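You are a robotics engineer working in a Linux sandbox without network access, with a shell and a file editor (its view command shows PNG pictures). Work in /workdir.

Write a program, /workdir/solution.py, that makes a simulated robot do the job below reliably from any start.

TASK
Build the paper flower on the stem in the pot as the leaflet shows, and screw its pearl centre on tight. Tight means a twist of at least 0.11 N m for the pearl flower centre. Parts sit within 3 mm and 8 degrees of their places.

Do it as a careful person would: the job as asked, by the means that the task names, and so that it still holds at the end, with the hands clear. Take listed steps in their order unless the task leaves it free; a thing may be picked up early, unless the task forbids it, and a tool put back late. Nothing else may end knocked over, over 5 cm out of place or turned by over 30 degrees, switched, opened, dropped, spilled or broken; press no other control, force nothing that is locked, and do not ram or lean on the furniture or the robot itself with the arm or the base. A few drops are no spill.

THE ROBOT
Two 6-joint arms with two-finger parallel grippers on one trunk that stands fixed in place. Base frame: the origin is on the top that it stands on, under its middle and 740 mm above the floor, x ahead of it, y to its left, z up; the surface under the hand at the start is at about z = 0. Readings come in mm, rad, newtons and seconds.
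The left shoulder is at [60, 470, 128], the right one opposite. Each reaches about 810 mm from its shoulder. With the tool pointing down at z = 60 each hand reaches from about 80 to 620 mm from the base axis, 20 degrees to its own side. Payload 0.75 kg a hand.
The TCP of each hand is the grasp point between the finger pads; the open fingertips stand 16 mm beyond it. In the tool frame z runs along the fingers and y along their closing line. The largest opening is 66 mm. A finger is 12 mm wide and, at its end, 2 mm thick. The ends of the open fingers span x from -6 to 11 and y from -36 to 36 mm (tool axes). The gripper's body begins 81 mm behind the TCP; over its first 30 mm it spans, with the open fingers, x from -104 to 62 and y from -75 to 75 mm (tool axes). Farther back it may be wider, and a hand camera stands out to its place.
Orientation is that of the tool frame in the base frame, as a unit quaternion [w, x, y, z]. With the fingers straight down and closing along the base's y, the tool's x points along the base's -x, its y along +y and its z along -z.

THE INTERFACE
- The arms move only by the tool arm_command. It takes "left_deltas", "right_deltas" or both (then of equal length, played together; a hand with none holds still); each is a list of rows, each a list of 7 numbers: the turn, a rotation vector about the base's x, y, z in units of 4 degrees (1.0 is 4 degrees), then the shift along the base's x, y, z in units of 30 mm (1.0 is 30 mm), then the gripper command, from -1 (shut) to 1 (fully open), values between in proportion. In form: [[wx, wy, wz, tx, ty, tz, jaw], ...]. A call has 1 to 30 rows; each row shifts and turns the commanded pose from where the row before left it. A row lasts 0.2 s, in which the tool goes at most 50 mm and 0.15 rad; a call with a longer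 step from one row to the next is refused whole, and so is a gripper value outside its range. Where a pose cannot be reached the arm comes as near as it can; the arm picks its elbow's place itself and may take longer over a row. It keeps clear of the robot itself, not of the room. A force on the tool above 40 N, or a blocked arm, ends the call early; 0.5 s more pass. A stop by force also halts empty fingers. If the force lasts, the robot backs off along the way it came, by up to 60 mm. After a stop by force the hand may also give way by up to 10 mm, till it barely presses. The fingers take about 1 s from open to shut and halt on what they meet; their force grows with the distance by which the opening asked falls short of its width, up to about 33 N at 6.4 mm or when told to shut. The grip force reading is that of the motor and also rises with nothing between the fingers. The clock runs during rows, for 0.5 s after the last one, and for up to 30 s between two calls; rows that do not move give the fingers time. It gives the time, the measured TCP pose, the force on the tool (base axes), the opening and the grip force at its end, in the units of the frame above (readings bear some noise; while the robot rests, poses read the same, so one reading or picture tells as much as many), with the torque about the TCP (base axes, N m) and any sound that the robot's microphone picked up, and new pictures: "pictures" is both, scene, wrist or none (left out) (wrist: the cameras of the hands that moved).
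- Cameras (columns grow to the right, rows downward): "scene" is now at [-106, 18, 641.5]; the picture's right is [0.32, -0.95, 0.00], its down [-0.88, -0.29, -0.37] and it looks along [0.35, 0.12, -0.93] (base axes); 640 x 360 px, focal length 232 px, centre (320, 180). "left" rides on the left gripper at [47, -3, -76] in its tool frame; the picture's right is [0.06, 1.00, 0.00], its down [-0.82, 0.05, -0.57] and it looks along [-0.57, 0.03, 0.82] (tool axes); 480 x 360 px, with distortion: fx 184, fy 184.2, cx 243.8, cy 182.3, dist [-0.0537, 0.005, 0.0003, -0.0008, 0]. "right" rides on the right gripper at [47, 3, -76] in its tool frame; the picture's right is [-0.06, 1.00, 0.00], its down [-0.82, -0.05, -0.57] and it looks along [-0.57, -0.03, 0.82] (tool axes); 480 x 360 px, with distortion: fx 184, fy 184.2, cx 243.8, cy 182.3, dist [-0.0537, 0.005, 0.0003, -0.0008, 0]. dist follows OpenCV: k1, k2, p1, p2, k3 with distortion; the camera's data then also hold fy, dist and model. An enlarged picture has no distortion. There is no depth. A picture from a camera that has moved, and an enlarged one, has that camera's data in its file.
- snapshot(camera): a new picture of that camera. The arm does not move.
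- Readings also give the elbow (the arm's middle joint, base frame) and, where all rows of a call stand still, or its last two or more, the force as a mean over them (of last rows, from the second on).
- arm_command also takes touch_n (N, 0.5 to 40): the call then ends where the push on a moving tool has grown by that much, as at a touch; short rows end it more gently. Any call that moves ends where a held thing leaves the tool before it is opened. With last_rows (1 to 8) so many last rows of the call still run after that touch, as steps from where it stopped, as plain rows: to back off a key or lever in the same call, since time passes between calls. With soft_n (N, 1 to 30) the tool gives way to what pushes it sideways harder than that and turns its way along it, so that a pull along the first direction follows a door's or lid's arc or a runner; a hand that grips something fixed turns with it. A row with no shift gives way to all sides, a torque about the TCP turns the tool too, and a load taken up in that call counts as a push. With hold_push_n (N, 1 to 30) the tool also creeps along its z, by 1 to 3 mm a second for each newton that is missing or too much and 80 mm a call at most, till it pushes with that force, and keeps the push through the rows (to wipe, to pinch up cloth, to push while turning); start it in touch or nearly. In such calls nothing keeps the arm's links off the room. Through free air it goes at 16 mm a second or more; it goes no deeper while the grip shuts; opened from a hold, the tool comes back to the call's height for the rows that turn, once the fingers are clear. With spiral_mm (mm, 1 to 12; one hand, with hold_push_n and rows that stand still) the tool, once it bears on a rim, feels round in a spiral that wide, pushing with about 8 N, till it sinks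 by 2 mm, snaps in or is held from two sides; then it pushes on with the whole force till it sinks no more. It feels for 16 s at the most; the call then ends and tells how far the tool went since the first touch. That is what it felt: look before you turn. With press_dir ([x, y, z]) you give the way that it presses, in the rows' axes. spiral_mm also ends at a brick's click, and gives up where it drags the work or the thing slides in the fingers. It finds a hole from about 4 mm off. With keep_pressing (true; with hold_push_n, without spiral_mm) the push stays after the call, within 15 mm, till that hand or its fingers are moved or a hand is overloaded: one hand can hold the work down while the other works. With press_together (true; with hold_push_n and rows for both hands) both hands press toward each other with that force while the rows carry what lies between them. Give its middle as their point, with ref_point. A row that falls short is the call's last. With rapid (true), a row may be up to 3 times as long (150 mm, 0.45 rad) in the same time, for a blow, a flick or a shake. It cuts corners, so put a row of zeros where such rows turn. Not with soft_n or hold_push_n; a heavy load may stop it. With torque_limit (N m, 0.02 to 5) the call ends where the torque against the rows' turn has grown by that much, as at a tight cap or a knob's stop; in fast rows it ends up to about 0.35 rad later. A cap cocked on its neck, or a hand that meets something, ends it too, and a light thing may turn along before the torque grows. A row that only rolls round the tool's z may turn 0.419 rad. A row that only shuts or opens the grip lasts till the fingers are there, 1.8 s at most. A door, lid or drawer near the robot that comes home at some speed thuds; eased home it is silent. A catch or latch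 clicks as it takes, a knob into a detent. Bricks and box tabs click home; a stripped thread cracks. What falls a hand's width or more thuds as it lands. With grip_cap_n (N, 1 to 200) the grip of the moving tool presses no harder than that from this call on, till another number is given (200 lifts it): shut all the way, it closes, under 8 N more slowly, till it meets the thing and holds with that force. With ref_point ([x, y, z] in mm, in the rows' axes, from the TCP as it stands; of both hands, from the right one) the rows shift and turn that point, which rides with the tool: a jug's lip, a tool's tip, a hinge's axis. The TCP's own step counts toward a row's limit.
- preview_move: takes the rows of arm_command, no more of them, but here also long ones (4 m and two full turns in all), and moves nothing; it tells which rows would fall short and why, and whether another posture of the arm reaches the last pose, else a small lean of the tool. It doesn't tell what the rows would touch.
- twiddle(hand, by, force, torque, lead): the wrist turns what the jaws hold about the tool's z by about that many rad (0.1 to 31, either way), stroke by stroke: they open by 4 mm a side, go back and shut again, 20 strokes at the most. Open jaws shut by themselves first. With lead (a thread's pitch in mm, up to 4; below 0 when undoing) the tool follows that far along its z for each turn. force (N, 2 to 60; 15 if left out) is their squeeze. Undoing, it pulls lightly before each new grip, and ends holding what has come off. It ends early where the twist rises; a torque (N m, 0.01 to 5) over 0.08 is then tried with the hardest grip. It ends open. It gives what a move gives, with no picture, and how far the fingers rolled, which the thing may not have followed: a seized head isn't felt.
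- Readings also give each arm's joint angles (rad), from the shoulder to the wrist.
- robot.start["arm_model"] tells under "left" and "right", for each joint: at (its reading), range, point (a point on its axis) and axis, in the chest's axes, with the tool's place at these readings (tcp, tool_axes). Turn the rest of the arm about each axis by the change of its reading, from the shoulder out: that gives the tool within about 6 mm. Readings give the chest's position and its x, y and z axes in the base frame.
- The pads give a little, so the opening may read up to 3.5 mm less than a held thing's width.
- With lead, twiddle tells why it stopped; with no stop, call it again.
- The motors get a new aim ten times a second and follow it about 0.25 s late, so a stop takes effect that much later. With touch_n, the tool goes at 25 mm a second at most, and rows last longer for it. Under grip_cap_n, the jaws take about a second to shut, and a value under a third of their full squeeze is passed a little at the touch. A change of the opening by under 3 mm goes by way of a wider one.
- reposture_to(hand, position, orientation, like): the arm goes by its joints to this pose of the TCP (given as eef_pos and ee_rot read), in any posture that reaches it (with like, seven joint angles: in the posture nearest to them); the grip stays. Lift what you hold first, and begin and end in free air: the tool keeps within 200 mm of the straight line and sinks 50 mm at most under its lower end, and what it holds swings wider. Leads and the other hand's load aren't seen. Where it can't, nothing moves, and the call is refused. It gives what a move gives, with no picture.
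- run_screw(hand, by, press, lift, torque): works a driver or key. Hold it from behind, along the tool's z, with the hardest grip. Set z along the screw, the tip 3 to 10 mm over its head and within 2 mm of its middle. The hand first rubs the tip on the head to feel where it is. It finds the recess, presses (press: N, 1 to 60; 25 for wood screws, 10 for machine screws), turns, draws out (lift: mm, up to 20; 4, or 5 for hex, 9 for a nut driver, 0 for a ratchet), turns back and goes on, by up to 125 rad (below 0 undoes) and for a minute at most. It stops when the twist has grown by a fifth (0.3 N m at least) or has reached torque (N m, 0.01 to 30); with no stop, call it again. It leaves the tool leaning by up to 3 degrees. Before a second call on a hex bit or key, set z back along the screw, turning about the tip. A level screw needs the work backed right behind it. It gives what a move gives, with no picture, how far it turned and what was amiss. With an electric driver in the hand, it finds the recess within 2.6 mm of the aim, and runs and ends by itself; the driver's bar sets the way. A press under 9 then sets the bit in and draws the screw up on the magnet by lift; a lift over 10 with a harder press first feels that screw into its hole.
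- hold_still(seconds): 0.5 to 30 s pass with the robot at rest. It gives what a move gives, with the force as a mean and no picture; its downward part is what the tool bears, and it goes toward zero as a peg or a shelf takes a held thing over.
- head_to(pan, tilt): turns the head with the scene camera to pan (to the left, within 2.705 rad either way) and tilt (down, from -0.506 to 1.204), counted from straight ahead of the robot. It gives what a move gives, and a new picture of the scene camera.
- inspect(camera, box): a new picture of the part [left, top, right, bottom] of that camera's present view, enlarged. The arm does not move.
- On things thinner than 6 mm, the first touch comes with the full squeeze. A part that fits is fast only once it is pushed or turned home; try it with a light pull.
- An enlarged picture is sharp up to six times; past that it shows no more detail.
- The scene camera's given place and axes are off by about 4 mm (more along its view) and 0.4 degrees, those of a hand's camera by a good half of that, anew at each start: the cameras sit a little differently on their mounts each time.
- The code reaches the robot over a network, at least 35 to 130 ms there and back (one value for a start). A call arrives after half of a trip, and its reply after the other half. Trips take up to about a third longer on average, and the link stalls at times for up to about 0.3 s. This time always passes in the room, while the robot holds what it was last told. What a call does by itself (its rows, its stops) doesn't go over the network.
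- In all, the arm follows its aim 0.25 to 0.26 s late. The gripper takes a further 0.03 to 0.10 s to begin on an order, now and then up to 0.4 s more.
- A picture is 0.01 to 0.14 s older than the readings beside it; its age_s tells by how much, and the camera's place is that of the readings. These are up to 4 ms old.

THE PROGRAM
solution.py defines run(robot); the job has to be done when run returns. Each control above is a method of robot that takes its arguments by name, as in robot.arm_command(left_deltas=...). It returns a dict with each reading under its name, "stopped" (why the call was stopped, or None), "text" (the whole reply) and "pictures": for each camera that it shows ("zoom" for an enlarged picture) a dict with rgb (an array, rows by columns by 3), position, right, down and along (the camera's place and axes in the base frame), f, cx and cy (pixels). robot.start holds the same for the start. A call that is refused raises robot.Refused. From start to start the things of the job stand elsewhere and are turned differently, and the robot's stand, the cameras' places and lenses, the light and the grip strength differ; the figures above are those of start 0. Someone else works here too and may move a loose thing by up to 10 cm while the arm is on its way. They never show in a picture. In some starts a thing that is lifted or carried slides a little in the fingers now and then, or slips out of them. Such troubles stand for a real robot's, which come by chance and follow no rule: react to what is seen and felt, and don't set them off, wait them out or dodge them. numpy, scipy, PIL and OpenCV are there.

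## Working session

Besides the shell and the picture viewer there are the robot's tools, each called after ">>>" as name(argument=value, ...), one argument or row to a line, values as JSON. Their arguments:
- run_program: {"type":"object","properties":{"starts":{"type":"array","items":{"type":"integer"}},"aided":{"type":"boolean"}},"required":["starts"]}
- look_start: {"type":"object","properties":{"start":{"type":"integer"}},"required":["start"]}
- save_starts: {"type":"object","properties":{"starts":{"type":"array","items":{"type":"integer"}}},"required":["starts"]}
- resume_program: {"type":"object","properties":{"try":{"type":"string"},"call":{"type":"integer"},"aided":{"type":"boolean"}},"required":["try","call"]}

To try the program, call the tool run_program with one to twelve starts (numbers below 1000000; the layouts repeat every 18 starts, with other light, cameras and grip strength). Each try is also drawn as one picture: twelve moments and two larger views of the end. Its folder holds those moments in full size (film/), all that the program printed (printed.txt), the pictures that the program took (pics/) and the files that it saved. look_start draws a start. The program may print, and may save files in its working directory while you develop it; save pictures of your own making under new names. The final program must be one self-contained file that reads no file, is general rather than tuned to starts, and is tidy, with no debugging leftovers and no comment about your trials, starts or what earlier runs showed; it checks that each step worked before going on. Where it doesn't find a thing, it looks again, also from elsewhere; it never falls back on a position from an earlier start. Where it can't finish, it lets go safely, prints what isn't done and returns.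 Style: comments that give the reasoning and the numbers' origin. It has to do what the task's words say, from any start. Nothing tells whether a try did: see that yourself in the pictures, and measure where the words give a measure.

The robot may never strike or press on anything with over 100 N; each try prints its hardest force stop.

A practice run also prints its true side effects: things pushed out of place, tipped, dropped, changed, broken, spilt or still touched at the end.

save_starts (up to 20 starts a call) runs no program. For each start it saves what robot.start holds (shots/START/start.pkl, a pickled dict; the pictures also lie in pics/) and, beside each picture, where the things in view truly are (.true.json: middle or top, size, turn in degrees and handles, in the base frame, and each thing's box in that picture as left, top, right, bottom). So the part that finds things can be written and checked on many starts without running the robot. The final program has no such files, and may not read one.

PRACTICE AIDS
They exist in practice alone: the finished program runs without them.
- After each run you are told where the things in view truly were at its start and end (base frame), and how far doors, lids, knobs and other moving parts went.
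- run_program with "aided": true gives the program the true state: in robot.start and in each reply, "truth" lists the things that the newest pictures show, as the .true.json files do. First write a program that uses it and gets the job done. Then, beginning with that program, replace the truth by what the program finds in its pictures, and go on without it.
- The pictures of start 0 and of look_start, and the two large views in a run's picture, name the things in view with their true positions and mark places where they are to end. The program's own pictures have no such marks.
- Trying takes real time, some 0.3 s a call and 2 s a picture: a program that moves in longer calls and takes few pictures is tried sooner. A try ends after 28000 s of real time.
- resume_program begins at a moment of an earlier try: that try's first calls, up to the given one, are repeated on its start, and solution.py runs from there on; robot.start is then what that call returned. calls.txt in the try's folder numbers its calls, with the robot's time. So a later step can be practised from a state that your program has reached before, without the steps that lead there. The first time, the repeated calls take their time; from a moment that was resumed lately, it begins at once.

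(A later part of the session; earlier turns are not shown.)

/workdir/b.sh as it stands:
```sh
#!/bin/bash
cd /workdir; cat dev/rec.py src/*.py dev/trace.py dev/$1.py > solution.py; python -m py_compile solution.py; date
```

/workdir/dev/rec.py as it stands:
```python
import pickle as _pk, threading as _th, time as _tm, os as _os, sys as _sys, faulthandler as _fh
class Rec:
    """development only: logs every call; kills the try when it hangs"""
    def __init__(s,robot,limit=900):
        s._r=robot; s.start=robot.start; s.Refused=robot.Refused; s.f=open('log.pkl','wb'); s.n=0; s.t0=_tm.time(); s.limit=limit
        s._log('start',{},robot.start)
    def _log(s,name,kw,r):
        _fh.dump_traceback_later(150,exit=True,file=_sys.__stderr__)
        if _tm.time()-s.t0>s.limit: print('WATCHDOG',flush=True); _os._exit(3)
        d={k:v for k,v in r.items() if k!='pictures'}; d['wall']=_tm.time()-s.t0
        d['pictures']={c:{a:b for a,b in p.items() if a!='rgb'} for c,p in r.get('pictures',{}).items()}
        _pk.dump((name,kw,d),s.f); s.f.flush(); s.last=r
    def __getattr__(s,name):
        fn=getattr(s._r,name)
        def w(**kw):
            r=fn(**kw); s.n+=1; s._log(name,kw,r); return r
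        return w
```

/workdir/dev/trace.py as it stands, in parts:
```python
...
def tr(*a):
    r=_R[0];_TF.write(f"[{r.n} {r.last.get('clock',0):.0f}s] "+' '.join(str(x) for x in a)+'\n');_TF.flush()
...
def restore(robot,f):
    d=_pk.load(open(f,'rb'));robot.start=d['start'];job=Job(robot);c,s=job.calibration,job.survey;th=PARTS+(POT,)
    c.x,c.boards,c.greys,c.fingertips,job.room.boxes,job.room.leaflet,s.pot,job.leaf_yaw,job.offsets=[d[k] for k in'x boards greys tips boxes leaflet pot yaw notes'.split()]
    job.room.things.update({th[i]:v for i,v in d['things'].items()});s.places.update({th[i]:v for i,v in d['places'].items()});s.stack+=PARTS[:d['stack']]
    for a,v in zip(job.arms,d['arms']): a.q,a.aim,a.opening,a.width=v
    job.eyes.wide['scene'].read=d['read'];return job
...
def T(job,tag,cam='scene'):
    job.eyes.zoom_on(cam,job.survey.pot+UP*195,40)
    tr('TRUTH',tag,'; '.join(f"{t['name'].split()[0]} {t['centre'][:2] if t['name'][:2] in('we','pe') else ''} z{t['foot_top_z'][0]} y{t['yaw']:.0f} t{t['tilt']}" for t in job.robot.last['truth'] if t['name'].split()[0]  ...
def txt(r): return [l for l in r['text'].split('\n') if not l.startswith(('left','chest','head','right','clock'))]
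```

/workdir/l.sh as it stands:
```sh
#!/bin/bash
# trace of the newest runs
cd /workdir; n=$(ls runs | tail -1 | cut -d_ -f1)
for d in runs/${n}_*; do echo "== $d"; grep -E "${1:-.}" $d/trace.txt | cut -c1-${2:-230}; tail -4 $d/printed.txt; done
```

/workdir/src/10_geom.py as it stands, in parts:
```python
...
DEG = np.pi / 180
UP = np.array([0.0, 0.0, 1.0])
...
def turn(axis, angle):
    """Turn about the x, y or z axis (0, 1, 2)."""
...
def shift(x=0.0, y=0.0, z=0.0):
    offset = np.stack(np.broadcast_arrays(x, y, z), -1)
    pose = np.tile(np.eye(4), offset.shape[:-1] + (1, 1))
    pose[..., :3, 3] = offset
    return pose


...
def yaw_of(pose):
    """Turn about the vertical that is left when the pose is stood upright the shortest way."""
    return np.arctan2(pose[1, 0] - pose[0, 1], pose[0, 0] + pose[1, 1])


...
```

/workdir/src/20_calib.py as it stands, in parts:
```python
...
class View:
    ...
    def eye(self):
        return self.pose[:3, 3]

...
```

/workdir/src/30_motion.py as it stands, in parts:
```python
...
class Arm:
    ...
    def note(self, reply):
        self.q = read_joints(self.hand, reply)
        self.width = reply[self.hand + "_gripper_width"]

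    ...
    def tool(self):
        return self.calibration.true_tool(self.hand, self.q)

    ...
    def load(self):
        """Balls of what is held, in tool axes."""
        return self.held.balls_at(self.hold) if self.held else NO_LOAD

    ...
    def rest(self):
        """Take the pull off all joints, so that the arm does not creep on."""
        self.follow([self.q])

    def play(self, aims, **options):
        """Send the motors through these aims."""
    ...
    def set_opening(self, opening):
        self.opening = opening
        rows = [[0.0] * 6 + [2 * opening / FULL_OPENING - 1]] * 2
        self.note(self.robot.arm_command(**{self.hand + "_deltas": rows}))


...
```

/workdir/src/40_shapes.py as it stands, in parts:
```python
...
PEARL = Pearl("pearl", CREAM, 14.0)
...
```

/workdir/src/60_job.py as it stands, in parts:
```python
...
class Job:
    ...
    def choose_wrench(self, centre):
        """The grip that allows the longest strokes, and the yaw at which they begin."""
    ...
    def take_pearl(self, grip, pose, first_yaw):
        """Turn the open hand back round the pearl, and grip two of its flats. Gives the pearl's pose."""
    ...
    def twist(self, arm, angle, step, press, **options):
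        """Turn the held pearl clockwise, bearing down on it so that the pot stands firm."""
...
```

```bash
cd /workdir && ./l.sh
```

```text
== runs/024_start1
[1 0s]   rec scene pearl q0.61 [105.  -96.7   3.6] ax[-3.3  1.3] tilt 3.6 yaw 13.0 o001
[1 0s] choose_grip pearl right [-0.  0. 19.] lean 0.0 side 0.0 spin 180.0
[3 0s]   pearl q0.92 [108.  -97.4   0.3] ax[-3.2  3.5] tilt 4.8 yaw 13.2 moved [ 2.9 -0.7 -3.3] o002
[5 482s] glide right to [106.9 -96.2  41.2] miss [-0.7  0.5  0. ] F[-0.6, -0.1, -1.4]
[6 0s]   pearl q0.98 [107.1 -96.6   0.8] ax[0.2 0.3] tilt 0.4 yaw 13.4 moved [-0.9  0.8  0.5] o003
[8 485s] glide right to [107.1 -96.5  19.8] miss [ 0.7 -0.2 -0.2] F[-0.8, 2.9, -1.5]
[8 485s] settle miss [ 0.7 -0.1 -0.2]
[9 487s] set_opening 0 -> 26.2 32.0N
[11 490s] glide right to [107.5 -96.7  79.5] miss [ 0.1 -0.5  0.9] F[0.1, 2.1, -1.4]
[11 490s] pick [-0.6  0.  18.8] lean -0.0 side -0.3 spin -179.8
[18 0s]   tri 12.0 q0.68 [238.7 -18.2 187. ] o004 o005
[18 0s]   tri 3.1 q0.92 [238.4 -17.9 199. ] o006 o007
[20 0s]   pearl q0.94 [216.1  -8.  224.9] ax[-0.4  0.3] tilt 0.5 yaw -108.6 moved [ 1.6  0.2 -0.8] o008
[20 0s] sight_held q0.94 [-1.2 -1.5 19.6] lean -0.0 side 0.2 spin 176.7 o008
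[22 503s] glide right to [236.7 -18.7 238.6] miss [-0.9  0.3  0.3] F[1.2, 6.0, 2.2]
[24 505s] glide right to [236.7 -18.7 225.6] miss [-0.6 -0.1  2.2] F[-0.5, -1.1, -1.8]
[32 513s] settle miss [  0.2  -0.2 213.4]
[55 536s] feed False 0.2,-0.2,16/-0 -0.3,1.0,13/-0 0.7,-0.6,11/0 0.8,-0.2,8/0 -1.6,-0.5,6/0 1.2,1.8,3/0 -0.3,0.9,1/-0 -0.1,-1.0,-2/0 -0.4,0.6,-4/0 -0.0,-0.1,-4/0 -0.0,-0.1,-4/2 0.5,0.0,-4/3 0.3,-0.0,-4/2 0.3,-0.0,-4/3 -0.5,0.2,-4/
[56 0s] TRUTH fed weighted [239.0, -17.0] z0.0 y-1 t0; large  z138.0 y89 t0; pink  z151.0 y-126 t0; small  z163.0 y72 t0; yellow  z175.0 y-97 t0; pearl [239.0, -16.0] z194.0 y-92 t0
[56 0s] wrench right [-0.  0. 19.] lean 0.0 side 0.0 spin 0.0 239.48939908009237
[56 0s] wrench right [-0.  0. 19.] lean 0.0 side 0.0 spin 0.0 239.48939908009237
[56 0s] HELD 0
[57 545s] twist 174 tot 174 None [-2.4  2.4 -0.4] lag 13.5 Tz 0.04 w 26.2
[58 0s] TRUTH 0 weighted [238.0, -17.0] z0.0 y-1 t0; large  z139.0 y88 t0; pink  z151.0 y-126 t0; small  z163.0 y71 t0; yellow  z175.0 y-98 t0; pearl [238.0, -17.0] z194.0 y95 t0
[60 547s] set_opening 39 -> 39.2 0.0N
[64 0s]   pearl q0.90 [238.7 -15.2 194.4] ax[-0.3 -0.3] tilt 0.4 yaw 84.3 moved [0.3 2.1 1.4] o009
[67 0s]   pearl q0.88 [238.2 -15.5 193.7] ax[0. 0.] tilt 0.0 yaw 79.1 moved [-0.4 -0.2 -0.6] o010
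[70 0s]   pearl q0.87 [238.7 -15.4 194.5] ax[-0.3  0.6] tilt 0.7 yaw 81.2 moved [0.5 0.2 0.7] o011
[73 568s] settle miss [ 0.3 -0.1  1.2]
[74 569s] set_opening 0 -> 26.2 32.5N
[74 569s] HELD 1
[76 582s] twist 327 tot 501 None [-1.2 -0.1 -1. ] lag 6.7 Tz 0.06 w 26.2
[77 0s] TRUTH 1 weighted [238.0, -16.0] z0.0 y-1 t0; large  z139.0 y88 t0; pink  z151.0 y-126 t0; small  z163.0 y71 t0; yellow  z175.0 y-98 t0; pearl [238.0, -17.0] z193.0 y129 t0
[79 584s] set_opening 39 -> 39.2 0.2N
[83 0s]   pearl q0.89 [238.3 -15.2 193.2] ax[ 0.  -0.1] tilt 0.1 yaw 112.7 moved [-0.3  0.1 -0.1] o012
[86 0s]   pearl q0.87 [238.3 -15.3 193. ] ax[-0.3 -0.4] tilt 0.5 yaw 108.6 moved [ 0.1 -0.1 -0.3] o013
[88 601s] settle miss [0.1 0.2 0.2]
[89 602s] set_opening 0 -> 26.2 32.0N
[89 602s] HELD 2
[91 616s] twist 333 tot 834 None [-1.  -0.1 -1.1] lag 10.4 Tz 0.03 w 26.2
[92 0s] TRUTH 2 weighted [238.0, -17.0] z0.0 y-2 t0; large  z138.0 y88 t0; pink  z151.0 y-127 t0; small  z163.0 y71 t0; yellow  z175.0 y-98 t0; pearl [238.0, -17.0] z191.0 y156 t0
[94 618s] set_opening 39 -> 39.2 0.1N
[98 0s]   pearl q0.93 [238.6 -15.4 192.1] ax[-0.2  0.9] tilt 0.9 yaw 142.3 moved [ 0.3 -0.   0.3] o014
[101 0s]   pearl q0.90 [238.2 -15.4 191.8] ax[-0.   0.2] tilt 0.2 yaw 140.0 moved [-0.3 -0.2 -0.3] o015
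[109 641s] settle miss [0.8 0.5 0.9]
[110 642s] set_opening 0 -> 26.2 31.9N
[110 642s] HELD 3
[112 656s] twist 330 tot 1164 None [-2.1  2.  -1.6] lag 12.1 Tz 0.05 w 26.2
[113 0s] TRUTH 3 weighted [238.0, -16.0] z0.0 y-3 t0; large  z139.0 y86 t0; pink  z151.0 y-128 t0; small  z163.0 y70 t0; yellow  z175.0 y-99 t0; pearl [238.0, -16.0] z190.0 y-173 t0
[115 658s] set_opening 39 -> 39.2 0.0N
[119 0s]   pearl q0.92 [237.9 -14.7 190.5] ax[-0.   0.3] tilt 0.3 yaw 172.0 moved [-0.3  0.7 -0.1] o016
[122 0s]   pearl q0.91 [237.9 -14.7 190.3] ax[0.  0.1] tilt 0.1 yaw 171.2 moved [-0.  -0.1 -0.2] o017
[123 674s] settle miss [ 0.1 -0.3 -0.3]
[124 675s] set_opening 0 -> 26.2 32.4N
[124 675s] HELD 4
[126 687s] twist 330 tot 1494 None [-1.3 -0.2 -0.9] lag 10.1 Tz 0.07 w 26.2
[127 0s] TRUTH 4 weighted [238.0, -16.0] z0.0 y-3 t0; large  z139.0 y86 t0; pink  z151.0 y-128 t0; small  z163.0 y69 t0; yellow  z175.0 y-99 t0; pearl [238.0, -16.0] z189.0 y-142 t0
[129 689s] set_opening 39 -> 39.2 0.0N
[133 0s]   pearl q0.91 [238.  -14.6 189.4] ax[0. 0.] tilt 0.0 yaw -158.6 moved [0.1 0.  0.3] o018
[141 710s] settle miss [0.1 0.3 0.7]
[142 711s] set_opening 0 -> 26.2 31.9N
[142 711s] HELD 5
[144 725s] twist 330 tot 1824 None [-1.3  0.6 -2. ] lag 9.1 Tz 0.06 w 26.2
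[145 0s] TRUTH 5 weighted [238.0, -15.0] z0.0 y-3 t0; large  z139.0 y86 t0; pink  z151.0 y-129 t0; small  z163.0 y69 t0; yellow  z175.0 y-100 t0; pearl [238.0, -16.0] z188.0 y-112 t0
[147 727s] set_opening 39 -> 39.2 0.1N
[151 0s]   pearl q0.91 [237.4 -14.4 188.1] ax[-0.1  0.3] tilt 0.3 yaw -128.0 moved [-0.6  0.2 -0.1] o019
[154 743s] settle miss [-0.4  0.1  0.6]
[155 744s] set_opening 0 -> 26.2 32.0N
[155 744s] HELD 6
[156 752s] twist 330 tot 2154 stopped in row 22 (right hand): the torque grew by the amount asked; the commanded pose is now the measured one [ 0.4 -1.5 -0.2] lag 6.5 Tz -0.03 w 26.2
[157 0s] TRUTH 6 weighted [238.0, -15.0] z0.0 y-4 t0; large  z139.0 y86 t0; pink  z151.0 y-129 t0; small  z163.0 y69 t0; yellow  z175.0 y-100 t0; pearl [238.0, -15.0] z188.0 y176 t0
[157 0s] clock: 752.0
left_eef_pos: [246.3, 480.5, 300.3]
left_ee_rot: [0.129, 0.001, 0.992, 0.002]
left_force: [-0.1, -0.1, 0.4]
left_wrist_torque: [-0.01, -0.02, 0.01]
left_gripper_width: 36.3
left_grip_force: 0.1
left_joint angles: [-0.072, -0.7, 0.0, 1.939, 0.014, 1.646, -0.072]
left_elbow: [-87.1, 460.2, 396.1]
right_eef_pos: [237.5, -11.0, 207.9]
right_ee_rot: [-0.008, 0.985, -0.174, 0.013]
right_force: [0.8, 3.5, 3.0]
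right_wrist_torque: [0.0, 0.04, -0.03]
right_gripper_width: 26.2
right_grip_force: 32.4
right_joint angles: [1.211, 0.476, 0.0, 0.96, -0.024, 1.684, -1.585]
right_elbow: [126.9, -292.1, 367.0]
right joints allow a turn about the tool's z of: [4.538, -1.396]
chest position: [0.0, -0.1, 127.8]
chest axes: [[1.0, 0.0, 0.0], [0.0, 1.0, 0.0], [0.0, 0.0, 1.0]]
head pan, tilt: [0.0, 1.049]
stopped in row 22 (right hand): the torque grew by the amount asked; the commanded pose is now the measured one
```

```bash
cd /workdir && tail -4 runs/024_start1/calls.txt | cut -c1-150; cat > dev/t12.py <<'E'
def run(robot):
    robot=_R[0]=Rec(robot,900);job=restore(robot,'/workdir/runs/016_start1/state_7.pkl');arm=job.arms[1]
    _,arm.q,arm.aim,arm.hold,pose=_pk.load(open('/workdir/runs/024_start1/held6.pkl','rb'));arm.held=PEARL;arm.opening=0;q0=arm.q[5]
    job.twist(arm,35*DEG,.06,3)
    for i in range(70):
        r=arm.play([arm.aim+np.eye(6)[5]*.025]*2);tz=[r['right_wrist_torque'][2]]+[arm.play([arm.aim])['right_wrist_torque'][2] for _ in range(3)]
        tr(f"q6 {(arm.q[5]-q0)/DEG:.1f} lag {1000*(arm.aim-arm.q)[5]:.1f} Tz {np.mean(tz):.3f} {tz} w {arm.width}",txt(r))
        if i%5==4: T(job,i,'right')
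E
./b.sh t12
```

```text
494 742.8 s arm_command
495 744.1 s arm_command
496 752.0 s arm_command
497 752.0 s inspect
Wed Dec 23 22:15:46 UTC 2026
```

>>> resume_program(
  try="024_start1",
  call=495,
  aided=true,
)

```text
start 1: the program ran to its end; ended at 986 s after 295 calls; force stops 0; side effects: fl centre is still touched; picture: runs/025_start1/film.png
truly, at the start (base frame, mm): weighted flower pot middle [238.0, -17.0, 99.0], turned -1.0 degrees; green paper leaf pair middle [452.0, -240.0, 18.0], turned -68.0 degrees; green stem sleeve middle [473.0, 9.0, 23.0], turned 54.0 degrees; teal paper calyx middle [300.0, -328.0, 12.0], turned 83.0 degrees; large purple petal ring middle [490.0, 313.0, 21.0], turned 32.0 degrees; pink petal ring middle [263.0, 135.0, 18.0], turned -114.0 degrees; small white petal ring middle [141.0, -229.0, 7.0], turned 82.0 degrees; yellow stamen ring middle [416.0, -50.0, 6.0], turned -86.0 degrees; pearl flower centre middle [107.0, -97.0, 12.0], turned 26.0 degrees; leaf board middle [343.0, -235.0, 3.0], turned -90.0 degrees; petal board middle [346.0, 256.0, 3.0], turned -93.0 degrees; flower leaflet middle [624.0, -20.0, 133.0], turned -91.0 degrees; orange t-shirt middle [297.0, 537.0, 40.0], its own corners (two of the hem, then the upper outer ends) [[378.0, 557.0, 11.0], [298.0, 570.0, 6.0], [224.0, 604.0, 6.0], [329.0, 459.0, 11.0]], the middle of its top edge [217.0, 499.0, 16.0], 19% lying open
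truly, at the end (base frame, mm): weighted flower pot middle [237.0, -14.0, 99.0], turned -5.0 degrees; green paper leaf pair middle [237.0, -15.0, 82.0], turned 175.0 degrees; large purple petal ring middle [237.0, -14.0, 154.0], turned 84.0 degrees; pink petal ring middle [237.0, -14.0, 162.0], turned -130.0 degrees; small white petal ring middle [238.0, -12.0, 170.0], turned 68.0 degrees; yellow stamen ring middle [238.0, -14.0, 181.0], turned -101.0 degrees; pearl flower centre middle [237.0, -14.0, 200.0], turned 113.0 degrees; orange t-shirt middle [297.0, 537.0, 40.0], its own corners (two of the hem, then the upper outer ends) [[378.0, 557.0, 11.0], [298.0, 570.0, 6.0], [224.0, 604.0, 6.0], [329.0, 459.0, 11.0]], the middle of its top edge [217.0, 499.0, 16.0], 19% lying open; leaf board middle [343.0, -235.0, 3.0], turned -90.0 degrees; t-shirt tray middle [383.0, 543.0, 23.0], turned -90.0 degrees; blue t-shirt middle [467.0, 549.0, 34.0], its own corners (two of the hem, then the upper outer ends) [[514.0, 572.0, 6.0], [501.0, 512.0, 5.0], [479.0, 470.0, 5.0], [436.0, 579.0, 5.0]], the middle of its top edge [480.0, 493.0, 33.0], 19% lying open; petal board middle [346.0, 256.0, 3.0], turned -93.0 degrees; flower leaflet middle [624.0, -20.0, 133.0], turned -91.0 degrees
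```

```bash
cd /workdir && ./l.sh
```

```text
== runs/025_start1
[5 757s] q6 36.1 lag 12.4 Tz 0.055 [0.05, 0.1, 0.04, 0.03] w 26.2 []
[9 760s] q6 37.4 lag 14.4 Tz 0.050 [0.06, 0.01, 0.07, 0.06] w 26.2 []
[13 764s] q6 38.8 lag 15.4 Tz 0.050 [0.04, 0.04, 0.03, 0.09] w 26.2 []
[17 767s] q6 40.3 lag 14.4 Tz 0.062 [0.09, 0.08, 0.04, 0.04] w 26.2 []
[21 770s] q6 41.4 lag 20.4 Tz 0.042 [0.04, 0.06, 0.01, 0.06] w 26.2 []
[22 0s] TRUTH 4 weighted [237.0, -15.0] z0.0 y-4 t0; large  z139.0 y85 t0; pink  z151.0 y-129 t0; small  z163.0 y68 t0; yellow  z175.0 y-101 t0; pearl [237.0, -15.0] z188.0 y-153 t0
[26 774s] q6 43.1 lag 15.4 Tz 0.045 [0.04, 0.06, 0.05, 0.03] w 26.2 []
[30 777s] q6 44.5 lag 16.4 Tz 0.050 [0.06, 0.06, 0.04, 0.04] w 26.2 []
[34 780s] q6 45.9 lag 16.4 Tz 0.030 [0.06, 0.02, 0.03, 0.01] w 26.2 []
[38 783s] q6 47.2 lag 18.4 Tz 0.045 [0.05, 0.05, 0.03, 0.05] w 26.2 []
[42 787s] q6 48.7 lag 17.4 Tz 0.060 [0.04, 0.09, 0.06, 0.05] w 26.2 []
[43 0s] TRUTH 9 weighted [237.0, -15.0] z0.0 y-4 t0; large  z139.0 y85 t0; pink  z151.0 y-129 t0; small  z163.0 y68 t0; yellow  z175.0 y-101 t0; pearl [237.0, -15.0] z188.0 y-161 t0
[47 790s] q6 50.1 lag 18.4 Tz 0.037 [0.05, 0.03, 0.04, 0.03] w 26.2 []
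[51 793s] q6 51.6 lag 17.4 Tz 0.035 [0.05, 0.0, 0.04, 0.05] w 26.2 []
[55 797s] q6 53.1 lag 15.4 Tz 0.047 [0.01, 0.11, 0.05, 0.02] w 26.2 []
[59 800s] q6 54.4 lag 18.4 Tz 0.037 [0.03, 0.03, 0.05, 0.04] w 26.2 []
[63 803s] q6 56.1 lag 13.4 Tz 0.045 [0.04, 0.05, 0.04, 0.05] w 26.2 []
[64 0s] TRUTH 14 weighted [237.0, -15.0] z0.0 y-4 t0; large  z139.0 y85 t0; pink  z151.0 y-129 t0; small  z163.0 y68 t0; yellow  z175.0 y-101 t0; pearl [237.0, -15.0] z188.0 y-168 t0
[68 806s] q6 57.4 lag 15.4 Tz 0.045 [0.04, 0.02, 0.06, 0.06] w 26.2 []
[72 810s] q6 58.7 lag 18.4 Tz 0.050 [0.06, 0.06, 0.01, 0.07] w 26.2 []
[76 813s] q6 60.3 lag 15.4 Tz 0.048 [0.06, 0.06, 0.03, 0.04] w 26.2 []
[80 816s] q6 61.6 lag 17.4 Tz 0.050 [0.06, 0.04, 0.03, 0.07] w 26.2 []
[84 820s] q6 63.4 lag 11.4 Tz 0.045 [0.07, -0.02, 0.06, 0.07] w 26.2 []
[85 0s] TRUTH 19 weighted [237.0, -15.0] z0.0 y-4 t0; large  z139.0 y85 t0; pink  z151.0 y-130 t0; small  z163.0 y68 t0; yellow  z175.0 y-101 t0; pearl [237.0, -15.0] z188.0 y-175 t0
[89 823s] q6 64.8 lag 11.4 Tz 0.038 [0.05, 0.05, 0.02, 0.03] w 26.2 []
[93 826s] q6 66.0 lag 15.4 Tz 0.043 [0.05, 0.03, 0.06, 0.03] w 26.2 []
[97 830s] q6 67.3 lag 18.4 Tz 0.057 [0.07, 0.06, 0.05, 0.05] w 26.2 []
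[101 833s] q6 69.0 lag 13.4 Tz 0.043 [0.06, 0.04, 0.05, 0.02] w 26.2 []
[105 836s] q6 70.2 lag 17.4 Tz 0.058 [0.05, 0.1, 0.03, 0.05] w 26.2 []
[106 0s] TRUTH 24 weighted [237.0, -15.0] z0.0 y-4 t0; large  z139.0 y85 t0; pink  z151.0 y-130 t0; small  z163.0 y68 t0; yellow  z175.0 y-101 t0; pearl [237.0, -15.0] z188.0 y178 t0
[110 840s] q6 71.6 lag 18.4 Tz 0.057 [0.06, 0.06, 0.06, 0.05] w 26.2 []
[114 843s] q6 73.1 lag 16.4 Tz 0.033 [0.05, 0.01, 0.04, 0.03] w 26.2 []
[118 846s] q6 74.6 lag 15.4 Tz 0.055 [0.08, 0.04, 0.05, 0.05] w 26.2 []
[122 850s] q6 75.9 lag 17.4 Tz 0.035 [0.07, 0.04, -0.02, 0.05] w 26.2 []
[126 853s] q6 77.3 lag 18.4 Tz 0.055 [0.07, 0.04, 0.04, 0.07] w 26.2 []
[127 0s] TRUTH 29 weighted [237.0, -15.0] z0.0 y-4 t0; large  z139.0 y85 t0; pink  z151.0 y-130 t0; small  z163.0 y68 t0; yellow  z175.0 y-101 t0; pearl [237.0, -15.0] z188.0 y171 t0
[131 856s] q6 78.9 lag 15.4 Tz 0.070 [0.07, 0.06, 0.09, 0.06] w 26.2 []
[135 860s] q6 80.2 lag 17.4 Tz 0.062 [0.05, 0.07, 0.03, 0.1] w 26.2 []
[139 863s] q6 81.6 lag 18.4 Tz 0.035 [0.01, 0.0, 0.09, 0.04] w 26.2 []
[143 866s] q6 83.1 lag 17.4 Tz 0.053 [0.04, 0.09, 0.03, 0.05] w 26.2 []
[147 869s] q6 84.5 lag 17.4 Tz 0.078 [0.07, 0.08, 0.09, 0.07] w 26.2 []
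[148 0s] TRUTH 34 weighted [237.0, -15.0] z0.0 y-4 t0; large  z139.0 y85 t0; pink  z151.0 y-130 t0; small  z163.0 y68 t0; yellow  z175.0 y-101 t0; pearl [237.0, -15.0] z188.0 y164 t0
[152 873s] q6 86.0 lag 16.4 Tz 0.053 [0.06, 0.03, 0.05, 0.07] w 26.2 []
[156 876s] q6 87.4 lag 17.4 Tz 0.065 [0.05, 0.05, 0.08, 0.08] w 26.2 []
[160 879s] q6 89.0 lag 14.4 Tz 0.068 [0.06, 0.08, 0.07, 0.06] w 26.2 []
[164 882s] q6 90.3 lag 16.4 Tz 0.053 [0.06, 0.08, 0.02, 0.05] w 26.2 []
[168 886s] q6 91.8 lag 15.4 Tz 0.062 [0.05, 0.05, 0.04, 0.11] w 26.2 []
[169 0s] TRUTH 39 weighted [237.0, -15.0] z0.0 y-5 t0; large  z139.0 y85 t0; pink  z151.0 y-130 t0; small  z163.0 y68 t0; yellow  z175.0 y-101 t0; pearl [237.0, -15.0] z188.0 y156 t0
[173 889s] q6 93.1 lag 17.4 Tz 0.058 [0.07, 0.06, 0.07, 0.03] w 26.2 []
[177 892s] q6 94.5 lag 18.4 Tz 0.057 [0.06, 0.04, 0.08, 0.05] w 26.2 []
[181 896s] q6 96.3 lag 11.4 Tz 0.060 [0.05, 0.07, 0.02, 0.1] w 26.2 []
[185 899s] q6 97.6 lag 14.4 Tz 0.055 [0.02, 0.08, 0.07, 0.05] w 26.2 []
[189 902s] q6 98.8 lag 18.4 Tz 0.040 [0.03, 0.02, 0.06, 0.05] w 26.2 []
[190 0s] TRUTH 44 weighted [237.0, -14.0] z0.0 y-5 t0; large  z139.0 y85 t0; pink  z151.0 y-130 t0; small  z163.0 y68 t0; yellow  z175.0 y-101 t0; pearl [237.0, -14.0] z188.0 y149 t0
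[194 906s] q6 100.2 lag 18.4 Tz 0.052 [0.04, 0.05, 0.03, 0.09] w 26.2 []
[198 909s] q6 101.9 lag 14.4 Tz 0.057 [0.07, 0.05, 0.06, 0.05] w 26.2 []
[202 912s] q6 103.2 lag 16.4 Tz 0.043 [0.06, 0.05, 0.02, 0.04] w 26.2 []
[206 916s] q6 104.8 lag 13.4 Tz 0.062 [0.05, 0.08, 0.07, 0.05] w 26.2 []
[210 919s] q6 105.9 lag 19.4 Tz 0.062 [0.05, 0.07, 0.05, 0.08] w 26.2 []
[211 0s] TRUTH 49 weighted [237.0, -14.0] z0.0 y-5 t0; large  z139.0 y85 t0; pink  z151.0 y-130 t0; small  z163.0 y68 t0; yellow  z175.0 y-101 t0; pearl [237.0, -14.0] z188.0 y142 t0
[215 922s] q6 107.5 lag 16.4 Tz 0.050 [0.07, 0.04, 0.06, 0.03] w 26.2 []
[219 926s] q6 108.7 lag 20.4 Tz 0.060 [0.03, 0.06, 0.09, 0.06] w 26.2 []
[223 929s] q6 110.4 lag 15.4 Tz 0.045 [0.07, 0.03, 0.04, 0.04] w 26.2 []
[227 932s] q6 111.6 lag 19.4 Tz 0.033 [0.05, 0.03, 0.0, 0.05] w 26.2 []
[231 936s] q6 113.2 lag 16.4 Tz 0.050 [0.02, 0.06, 0.08, 0.04] w 26.2 []
[232 0s] TRUTH 54 weighted [237.0, -14.0] z0.0 y-5 t0; large  z139.0 y85 t0; pink  z151.0 y-130 t0; small  z163.0 y68 t0; yellow  z175.0 y-101 t0; pearl [237.0, -14.0] z188.0 y134 t0
[236 939s] q6 114.4 lag 21.4 Tz 0.055 [0.05, 0.08, 0.07, 0.02] w 26.2 []
[240 942s] q6 116.1 lag 16.4 Tz 0.053 [0.05, 0.05, 0.07, 0.04] w 26.2 []
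[244 946s] q6 117.4 lag 18.4 Tz 0.045 [0.05, 0.07, 0.04, 0.02] w 26.2 []
[248 949s] q6 119.1 lag 13.4 Tz 0.050 [0.01, 0.07, 0.07, 0.05] w 26.2 []
[252 952s] q6 120.3 lag 18.4 Tz 0.040 [0.02, 0.08, 0.02, 0.04] w 26.2 []
[253 0s] TRUTH 59 weighted [237.0, -14.0] z0.0 y-5 t0; large  z139.0 y85 t0; pink  z151.0 y-130 t0; small  z163.0 y68 t0; yellow  z175.0 y-101 t0; pearl [237.0, -14.0] z188.0 y127 t0
[257 956s] q6 122.0 lag 13.4 Tz 0.030 [0.05, 0.02, 0.04, 0.01] w 26.2 []
[261 959s] q6 123.1 lag 19.4 Tz 0.060 [0.06, 0.05, 0.09, 0.04] w 26.2 []
[265 962s] q6 124.9 lag 12.4 Tz 0.062 [0.05, 0.06, 0.06, 0.08] w 26.2 []
[269 965s] q6 126.1 lag 16.4 Tz 0.048 [0.07, 0.01, 0.05, 0.06] w 26.2 []
[273 969s] q6 127.3 lag 20.4 Tz 0.035 [0.03, 0.02, 0.06, 0.03] w 26.2 []
[274 0s] TRUTH 64 weighted [237.0, -14.0] z0.0 y-5 t0; large  z139.0 y85 t0; pink  z151.0 y-130 t0; small  z163.0 y68 t0; yellow  z175.0 y-101 t0; pearl [237.0, -14.0] z188.0 y120 t0
[278 972s] q6 129.1 lag 14.4 Tz 0.045 [0.03, 0.07, 0.05, 0.03] w 26.2 []
[282 976s] q6 130.3 lag 18.4 Tz 0.043 [0.05, 0.05, 0.04, 0.03] w 26.2 []
[286 979s] q6 131.8 lag 17.4 Tz 0.033 [0.05, 0.01, 0.04, 0.03] w 26.2 []
[290 982s] q6 133.1 lag 19.4 Tz 0.017 [0.01, 0.05, 0.03, -0.02] w 26.2 []
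[294 985s] q6 134.7 lag 16.4 Tz 0.048 [0.03, 0.06, 0.07, 0.03] w 26.2 []
[295 0s] TRUTH 69 weighted [237.0, -14.0] z0.0 y-5 t0; large  z139.0 y84 t0; pink  z151.0 y-130 t0; small  z163.0 y68 t0; yellow  z175.0 y-101 t0; pearl [237.0, -14.0] z188.0 y113 t0
```

```bash
cd /workdir && cat > dev/t12.py <<'E'
def run(robot):
    robot=_R[0]=Rec(robot,900);st=robot.start;job=restore(robot,'/workdir/runs/016_start1/state_7.pkl');arm=job.arms[1]
    _,q,aim,arm.hold,pose=_pk.load(open('/workdir/runs/024_start1/held6.pkl','rb'));arm.held=PEARL;arm.opening=0;q0=q[5];arm.note(st);arm.aim=aim+[0,.025,.011,0,0,0];arm.aim[5]=arm.q[5]+.01;hi=0
    for i in range(75):
        r=arm.play([arm.aim+np.eye(6)[5]*(.03 if hi else .06)]*2);tz=[r['right_wrist_torque'][2]]+[arm.play([arm.aim])['right_wrist_torque'][2] for _ in range(2)];hi+=np.mean(tz)>.1
        tr(f"q6 {(arm.q[5]-q0)/DEG:.1f} lag {1000*(arm.aim-arm.q)[5]:.0f} Tz {np.mean(tz):.3f} w {arm.width}",*txt(r))
        if i%5==4: T(job,i,'right')
        if hi>30:break
E
./b.sh t12
```

```text
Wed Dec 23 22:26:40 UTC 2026
```

>>> resume_program(
  try="025_start1",
  call=790,
  aided=true,
)

```text
start 1: the program ran to its end; ended at 1173 s after 240 calls; force stops 0; side effects: fl centre is still touched; picture: runs/026_start1/film.png
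truly, at the start (base frame, mm): weighted flower pot middle [238.0, -17.0, 99.0], turned -1.0 degrees; green paper leaf pair middle [452.0, -240.0, 18.0], turned -68.0 degrees; green stem sleeve middle [473.0, 9.0, 23.0], turned 54.0 degrees; teal paper calyx middle [300.0, -328.0, 12.0], turned 83.0 degrees; large purple petal ring middle [490.0, 313.0, 21.0], turned 32.0 degrees; pink petal ring middle [263.0, 135.0, 18.0], turned -114.0 degrees; small white petal ring middle [141.0, -229.0, 7.0], turned 82.0 degrees; yellow stamen ring middle [416.0, -50.0, 6.0], turned -86.0 degrees; pearl flower centre middle [107.0, -97.0, 12.0], turned 26.0 degrees; leaf board middle [343.0, -235.0, 3.0], turned -90.0 degrees; petal board middle [346.0, 256.0, 3.0], turned -93.0 degrees; flower leaflet middle [624.0, -20.0, 133.0], turned -91.0 degrees; orange t-shirt middle [297.0, 537.0, 40.0], its own corners (two of the hem, then the upper outer ends) [[378.0, 557.0, 11.0], [298.0, 570.0, 6.0], [224.0, 604.0, 6.0], [329.0, 459.0, 11.0]], the middle of its top edge [217.0, 499.0, 16.0], 19% lying open
truly, at the end (base frame, mm): weighted flower pot middle [241.0, -16.0, 100.0], turned -6.0 degrees; green paper leaf pair middle [240.0, -16.0, 83.0], turned 174.0 degrees; large purple petal ring middle [242.0, -17.0, 155.0], turned 82.0 degrees; pink petal ring middle [242.0, -17.0, 163.0], turned -133.0 degrees; small white petal ring middle [244.0, -14.0, 171.0], turned 63.0 degrees; yellow stamen ring middle [243.0, -17.0, 182.0], turned -107.0 degrees; pearl flower centre middle [243.0, -17.0, 200.0], turned -90.0 degrees; orange t-shirt middle [297.0, 537.0, 40.0], its own corners (two of the hem, then the upper outer ends) [[378.0, 557.0, 11.0], [298.0, 570.0,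 6.0], [224.0, 604.0, 6.0], [329.0, 459.0, 11.0]], the middle of its top edge [217.0, 499.0, 16.0], 19% lying open; leaf board middle [343.0, -235.0, 3.0], turned -90.0 degrees; t-shirt tray middle [383.0, 543.0, 23.0], turned -90.0 degrees; petal board middle [346.0, 256.0, 3.0], turned -93.0 degrees; blue t-shirt middle [467.0, 549.0, 34.0], its own corners (two of the hem, then the upper outer ends) [[514.0, 572.0, 6.0], [501.0, 512.0, 5.0], [479.0, 470.0, 5.0], [436.0, 579.0, 5.0]], the middle of its top edge [480.0, 493.0, 33.0], 19% lying open; flower leaflet middle [624.0, -20.0, 133.0], turned -91.0 degrees
```

```bash
cd /workdir && ./l.sh | sed 's/ t0//g; s/z1[3-7][0-9].0//g'
```

```text
== runs/026_start1
[3 988s] q6 137.9 lag 14 Tz 0.067 w 26.2
[6 991s] q6 141.4 lag 13 Tz 0.030 w 26.2
[9 993s] q6 144.8 lag 14 Tz 0.050 w 26.2
[12 996s] q6 148.4 lag 11 Tz 0.057 w 26.2
[15 998s] q6 151.5 lag 17 Tz 0.017 w 26.2
[16 0s] TRUTH 4 weighted [237.0, -14.0] z0.0 y-5; large   y84; pink   y-130; small   y68; yellow   y-101; pearl [237.0, -14.0] z187.0 y96
[19 1001s] q6 155.3 lag 11 Tz 0.030 w 26.2
[22 1003s] q6 159.0 lag 6 Tz 0.057 w 26.2
[25 1006s] q6 162.2 lag 10 Tz 0.023 w 26.2
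[28 1008s] q6 165.4 lag 14 Tz 0.030 w 26.2
[31 1011s] q6 169.2 lag 8 Tz 0.077 w 26.2
[32 0s] TRUTH 9 weighted [237.0, -14.0] z0.0 y-5; large   y84; pink   y-130; small   y68; yellow   y-101; pearl [237.0, -14.0] z187.0 y78
[35 1013s] q6 172.8 lag 5 Tz 0.040 w 26.2
[38 1016s] q6 175.9 lag 11 Tz 0.040 w 26.2
[41 1018s] q6 179.4 lag 10 Tz 0.027 w 26.2
[44 1021s] q6 182.9 lag 9 Tz 0.040 w 26.2
[47 1024s] q6 186.1 lag 13 Tz 0.030 w 26.2
[48 0s] TRUTH 14 weighted [237.0, -14.0] z0.0 y-5; large   y84; pink   y-130; small   y68; yellow   y-101; pearl [237.0, -14.0] z187.0 y61
[51 1026s] q6 189.9 lag 7 Tz 0.057 w 26.2
[54 1029s] q6 193.3 lag 7 Tz 0.037 w 26.2
[57 1031s] q6 196.7 lag 8 Tz 0.043 w 26.2
[60 1034s] q6 200.1 lag 9 Tz 0.027 w 26.2
[63 1036s] q6 203.4 lag 11 Tz 0.030 w 26.2
[64 0s] TRUTH 19 weighted [237.0, -14.0] z0.0 y-5; large   y84; pink   y-130; small   y68; yellow   y-101; pearl [237.0, -14.0] z187.0 y44
[67 1039s] q6 206.7 lag 14 Tz 0.037 w 26.2
[70 1041s] q6 210.5 lag 7 Tz 0.047 w 26.2
[73 1044s] q6 213.8 lag 10 Tz 0.063 w 26.2
[76 1046s] q6 217.4 lag 7 Tz 0.040 w 26.2
[79 1049s] q6 220.8 lag 7 Tz 0.013 w 26.2
[80 0s] TRUTH 24 weighted [237.0, -14.0] z0.0 y-5; large   y84; pink   y-130; small   y68; yellow   y-101; pearl [237.0, -14.0] z187.0 y26
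[83 1052s] q6 224.3 lag 6 Tz 0.047 w 26.2
[86 1054s] q6 227.5 lag 11 Tz 0.050 w 26.2
[89 1056s] q6 230.8 lag 13 Tz 0.053 w 26.2
[92 1059s] q6 234.4 lag 10 Tz 0.053 w 26.2
[95 1062s] q6 238.1 lag 6 Tz 0.027 w 26.2
[96 0s] TRUTH 29 weighted [237.0, -14.0] z0.0 y-5; large   y84; pink   y-130; small   y68; yellow   y-101; pearl [237.0, -14.0] z187.0 y9
[99 1064s] q6 241.6 lag 4 Tz 0.050 w 26.2
[102 1067s] q6 244.9 lag 7 Tz 0.020 w 26.2
[105 1069s] q6 248.4 lag 6 Tz 0.040 w 26.2
[108 1072s] q6 251.7 lag 8 Tz 0.037 w 26.2
[111 1074s] q6 255.3 lag 5 Tz 0.037 w 26.2
[112 0s] TRUTH 34 weighted [238.0, -14.0] z0.0 y-5; large   y84; pink   y-130; small   y68; yellow   y-101; pearl [238.0, -14.0] z187.0 y-8
[115 1077s] q6 258.6 lag 8 Tz 0.053 w 26.2
[118 1079s] q6 261.9 lag 10 Tz 0.023 w 26.2
[121 1082s] q6 265.6 lag 6 Tz 0.067 w 26.2
[124 1084s] q6 268.7 lag 11 Tz 0.033 w 26.2
[127 1087s] q6 272.3 lag 9 Tz 0.037 w 26.2
[128 0s] TRUTH 39 weighted [238.0, -14.0] z0.0 y-5; large   y84; pink   y-130; small   y68; yellow   y-101; pearl [237.0, -14.0] z187.0 y-25
[131 1089s] q6 275.6 lag 11 Tz 0.047 w 26.2
[134 1092s] q6 279.3 lag 6 Tz 0.060 w 26.2
[137 1094s] q6 282.4 lag 12 Tz 0.023 w 26.2
[140 1097s] q6 286.0 lag 10 Tz 0.050 w 26.0
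[143 1100s] q6 289.3 lag 12 Tz 0.043 w 26.0
[144 0s] TRUTH 44 weighted [238.0, -14.0] z0.0 y-5; large   y84; pink   y-130; small   y68; yellow   y-101; pearl [238.0, -14.0] z187.0 y-42
[147 1102s] q6 293.1 lag 6 Tz 0.047 w 26.0
[150 1105s] q6 296.3 lag 10 Tz 0.050 w 26.0
[153 1107s] q6 300.0 lag 5 Tz 0.033 w 26.2
[156 1110s] q6 303.3 lag 8 Tz 0.040 w 26.2
[159 1112s] q6 306.6 lag 10 Tz 0.037 w 26.2
[160 0s] TRUTH 49 weighted [237.0, -14.0] z0.0 y-5; large   y84; pink   y-130; small   y67; yellow   y-102; pearl [237.0, -14.0] z187.0 y-59
[163 1115s] q6 310.4 lag 4 Tz 0.047 w 26.2
[166 1117s] q6 313.7 lag 6 Tz 0.070 w 26.2
[169 1120s] q6 316.8 lag 12 Tz 0.040 w 26.2
[172 1122s] q6 320.8 lag 2 Tz 0.037 w 26.2
[175 1125s] q6 324.1 lag 5 Tz 0.023 w 26.2
[176 0s] TRUTH 54 weighted [237.0, -14.0] z0.0 y-5; large   y84; pink   y-131; small   y66; yellow   y-104; pearl [237.0, -14.0] z187.0 y-76
[179 1128s] q6 327.3 lag 9 Tz 0.053 w 26.2
[182 1130s] q6 331.0 lag 4 Tz 0.063 w 26.2
[185 1133s] q6 334.1 lag 10 Tz 0.073 w 26.2
[188 1135s] q6 336.8 lag 23 Tz 0.077 w 26.2
[191 1137s] q6 336.9 lag 6 Tz 0.080 w 26.2
[192 0s] TRUTH 59 weighted [238.0, -14.0] z0.0 y-5; large   y83; pink   y-132; small   y64; yellow   y-106; pearl [238.0, -14.0] z187.0 y-89
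[195 1140s] q6 337.2 lag 3 Tz 0.073 w 26.2
[198 1142s] q6 337.2 lag 6 Tz 0.030 w 26.2
[201 1144s] q6 337.2 lag 6 Tz 0.080 w 26.2
[204 1147s] q6 337.3 lag 5 Tz -0.007 w 26.2
[207 1149s] q6 337.3 lag 6 Tz 0.013 w 26.2
[208 0s] TRUTH 64 weighted [238.0, -15.0] z0.0 y-5; large   y83; pink   y-132; small   y64; yellow   y-106; pearl [238.0, -15.0] z187.0 y-89
[211 1152s] q6 337.3 lag 6 Tz -0.003 w 26.2
[214 1154s] q6 337.3 lag 6 Tz -0.040 w 26.2
[217 1156s] q6 337.1 lag 6 Tz 0.023 w 26.2
[220 1158s] q6 337.1 lag 6 Tz -0.007 w 26.2
[223 1161s] q6 337.3 lag 5 Tz 0.073 w 26.2
[224 0s] TRUTH 69 weighted [239.0, -15.0] z0.0 y-5 t1; large   y83 t1; pink   y-133 t1; small   y64 t1; yellow   y-106 t1; pearl [240.0, -16.0] z187.0 y-90 t1
[227 1163s] q6 337.3 lag 6 Tz 0.027 w 26.2
[230 1166s] q6 337.3 lag 6 Tz 0.023 w 26.2
[233 1168s] q6 337.3 lag 6 Tz -0.003 w 26.2
[236 1170s] q6 337.3 lag 6 Tz 0.023 w 26.2
[239 1173s] q6 337.3 lag 6 Tz -0.030 w 26.2
[240 0s] TRUTH 74 weighted [241.0, -16.0] z-1.0 y-6 t2; large   y82 t2; pink   y-133 t2; small   y63 t2; yellow   y-107 t2; pearl [243.0, -17.0] z187.0 y-90 t2
```

```bash
cd /workdir && cat > dev/t12.py <<'E'
def run(robot):
    robot=_R[0]=Rec(robot,900);job=restore(robot,'/workdir/runs/016_start1/state_7.pkl');arm=job.arms[1]
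    _,arm.q,arm.aim,arm.hold,pose=_pk.load(open('/workdir/runs/024_start1/held6.pkl','rb'));arm.held=PEARL;arm.opening=0
    job.arms=[arm];grip,first=job.choose_wrench(pose[:3,3])
    job.twist(arm,290*DEG,.1,3);now=arm.tool@arm.hold;arm.rest();arm.set_opening(39);arm.held=None
    pose=job.take_pearl(grip,shift(*pose[:3,3]-UP)@turn(2,yaw_of(now)),first-90*DEG);q0=arm.q[5]-290*DEG;hi=0
    _pk.dump((arm.hand,arm.q,arm.aim,arm.hold,pose),open(f'held.pkl','wb'));tr('HELD')
    for i in range(60):
        r=arm.play([arm.aim+np.eye(6)[5]*(.025 if hi else .05)]*2);tz=[r['right_wrist_torque'][2]]+[arm.play([arm.aim])['right_wrist_torque'][2] for _ in range(2)];hi+=np.mean(tz)>.08
        tr(f"q6 {(arm.q[5]-q0)/DEG:.1f} lag {1000*(arm.aim-arm.q)[5]:.0f} Tz {np.mean(tz):.3f} w {arm.width}",*txt(r))
        if i%4==3: T(job,i,'right')
        if hi>36:break
E
./b.sh t12
```

```text
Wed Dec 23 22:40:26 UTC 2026
```

>>> resume_program(
  try="024_start1",
  call=495,
  aided=true,
)

```text
start 1: the program ran to its end; ended at 921 s after 194 calls; force stops 0; side effects: fl centre is still touched; picture: runs/027_start1/film.png
truly, at the start (base frame, mm): weighted flower pot middle [238.0, -17.0, 99.0], turned -1.0 degrees; green paper leaf pair middle [452.0, -240.0, 18.0], turned -68.0 degrees; green stem sleeve middle [473.0, 9.0, 23.0], turned 54.0 degrees; teal paper calyx middle [300.0, -328.0, 12.0], turned 83.0 degrees; large purple petal ring middle [490.0, 313.0, 21.0], turned 32.0 degrees; pink petal ring middle [263.0, 135.0, 18.0], turned -114.0 degrees; small white petal ring middle [141.0, -229.0, 7.0], turned 82.0 degrees; yellow stamen ring middle [416.0, -50.0, 6.0], turned -86.0 degrees; pearl flower centre middle [107.0, -97.0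, 12.0], turned 26.0 degrees; leaf board middle [343.0, -235.0, 3.0], turned -90.0 degrees; petal board middle [346.0, 256.0, 3.0], turned -93.0 degrees; flower leaflet middle [624.0, -20.0, 133.0], turned -91.0 degrees; orange t-shirt middle [297.0, 537.0, 40.0], its own corners (two of the hem, then the upper outer ends) [[378.0, 557.0, 11.0], [298.0, 570.0, 6.0], [224.0, 604.0, 6.0], [329.0, 459.0, 11.0]], the middle of its top edge [217.0, 499.0, 16.0], 19% lying open
truly, at the end (base frame, mm): weighted flower pot middle [239.0, -15.0, 99.0], turned -29.0 degrees; green paper leaf pair middle [238.0, -16.0, 82.0], turned 151.0 degrees; large purple petal ring middle [239.0, -16.0, 154.0], turned 59.0 degrees; pink petal ring middle [239.0, -16.0, 162.0], turned -157.0 degrees; small white petal ring middle [241.0, -14.0, 170.0], turned 39.0 degrees; yellow stamen ring middle [239.0, -16.0, 181.0], turned -131.0 degrees; pearl flower centre middle [239.0, -15.0, 199.0], turned -138.0 degrees; orange t-shirt middle [297.0, 537.0, 40.0], its own corners (two of the hem, then the upper outer ends) [[378.0, 557.0, 11.0], [298.0, 570.0, 6.0], [224.0, 604.0, 6.0], [329.0, 459.0, 11.0]], the middle of its top edge [217.0, 499.0, 16.0], 19% lying open; leaf board middle [343.0, -235.0, 3.0], turned -90.0 degrees; t-shirt tray middle [383.0, 543.0, 23.0], turned -90.0 degrees; petal board middle [346.0, 256.0, 3.0], turned -93.0 degrees; blue t-shirt middle [467.0, 549.0, 34.0], its own corners (two of the hem, then the upper outer ends) [[514.0, 572.0, 6.0], [501.0, 512.0, 5.0], [479.0, 470.0, 5.0], [436.0, 579.0, 5.0]], the middle of its top edge [480.0, 493.0, 33.0], 19% lying open; flower leaflet middle [624.0, -20.0, 133.0], turned -91.0 degrees
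```

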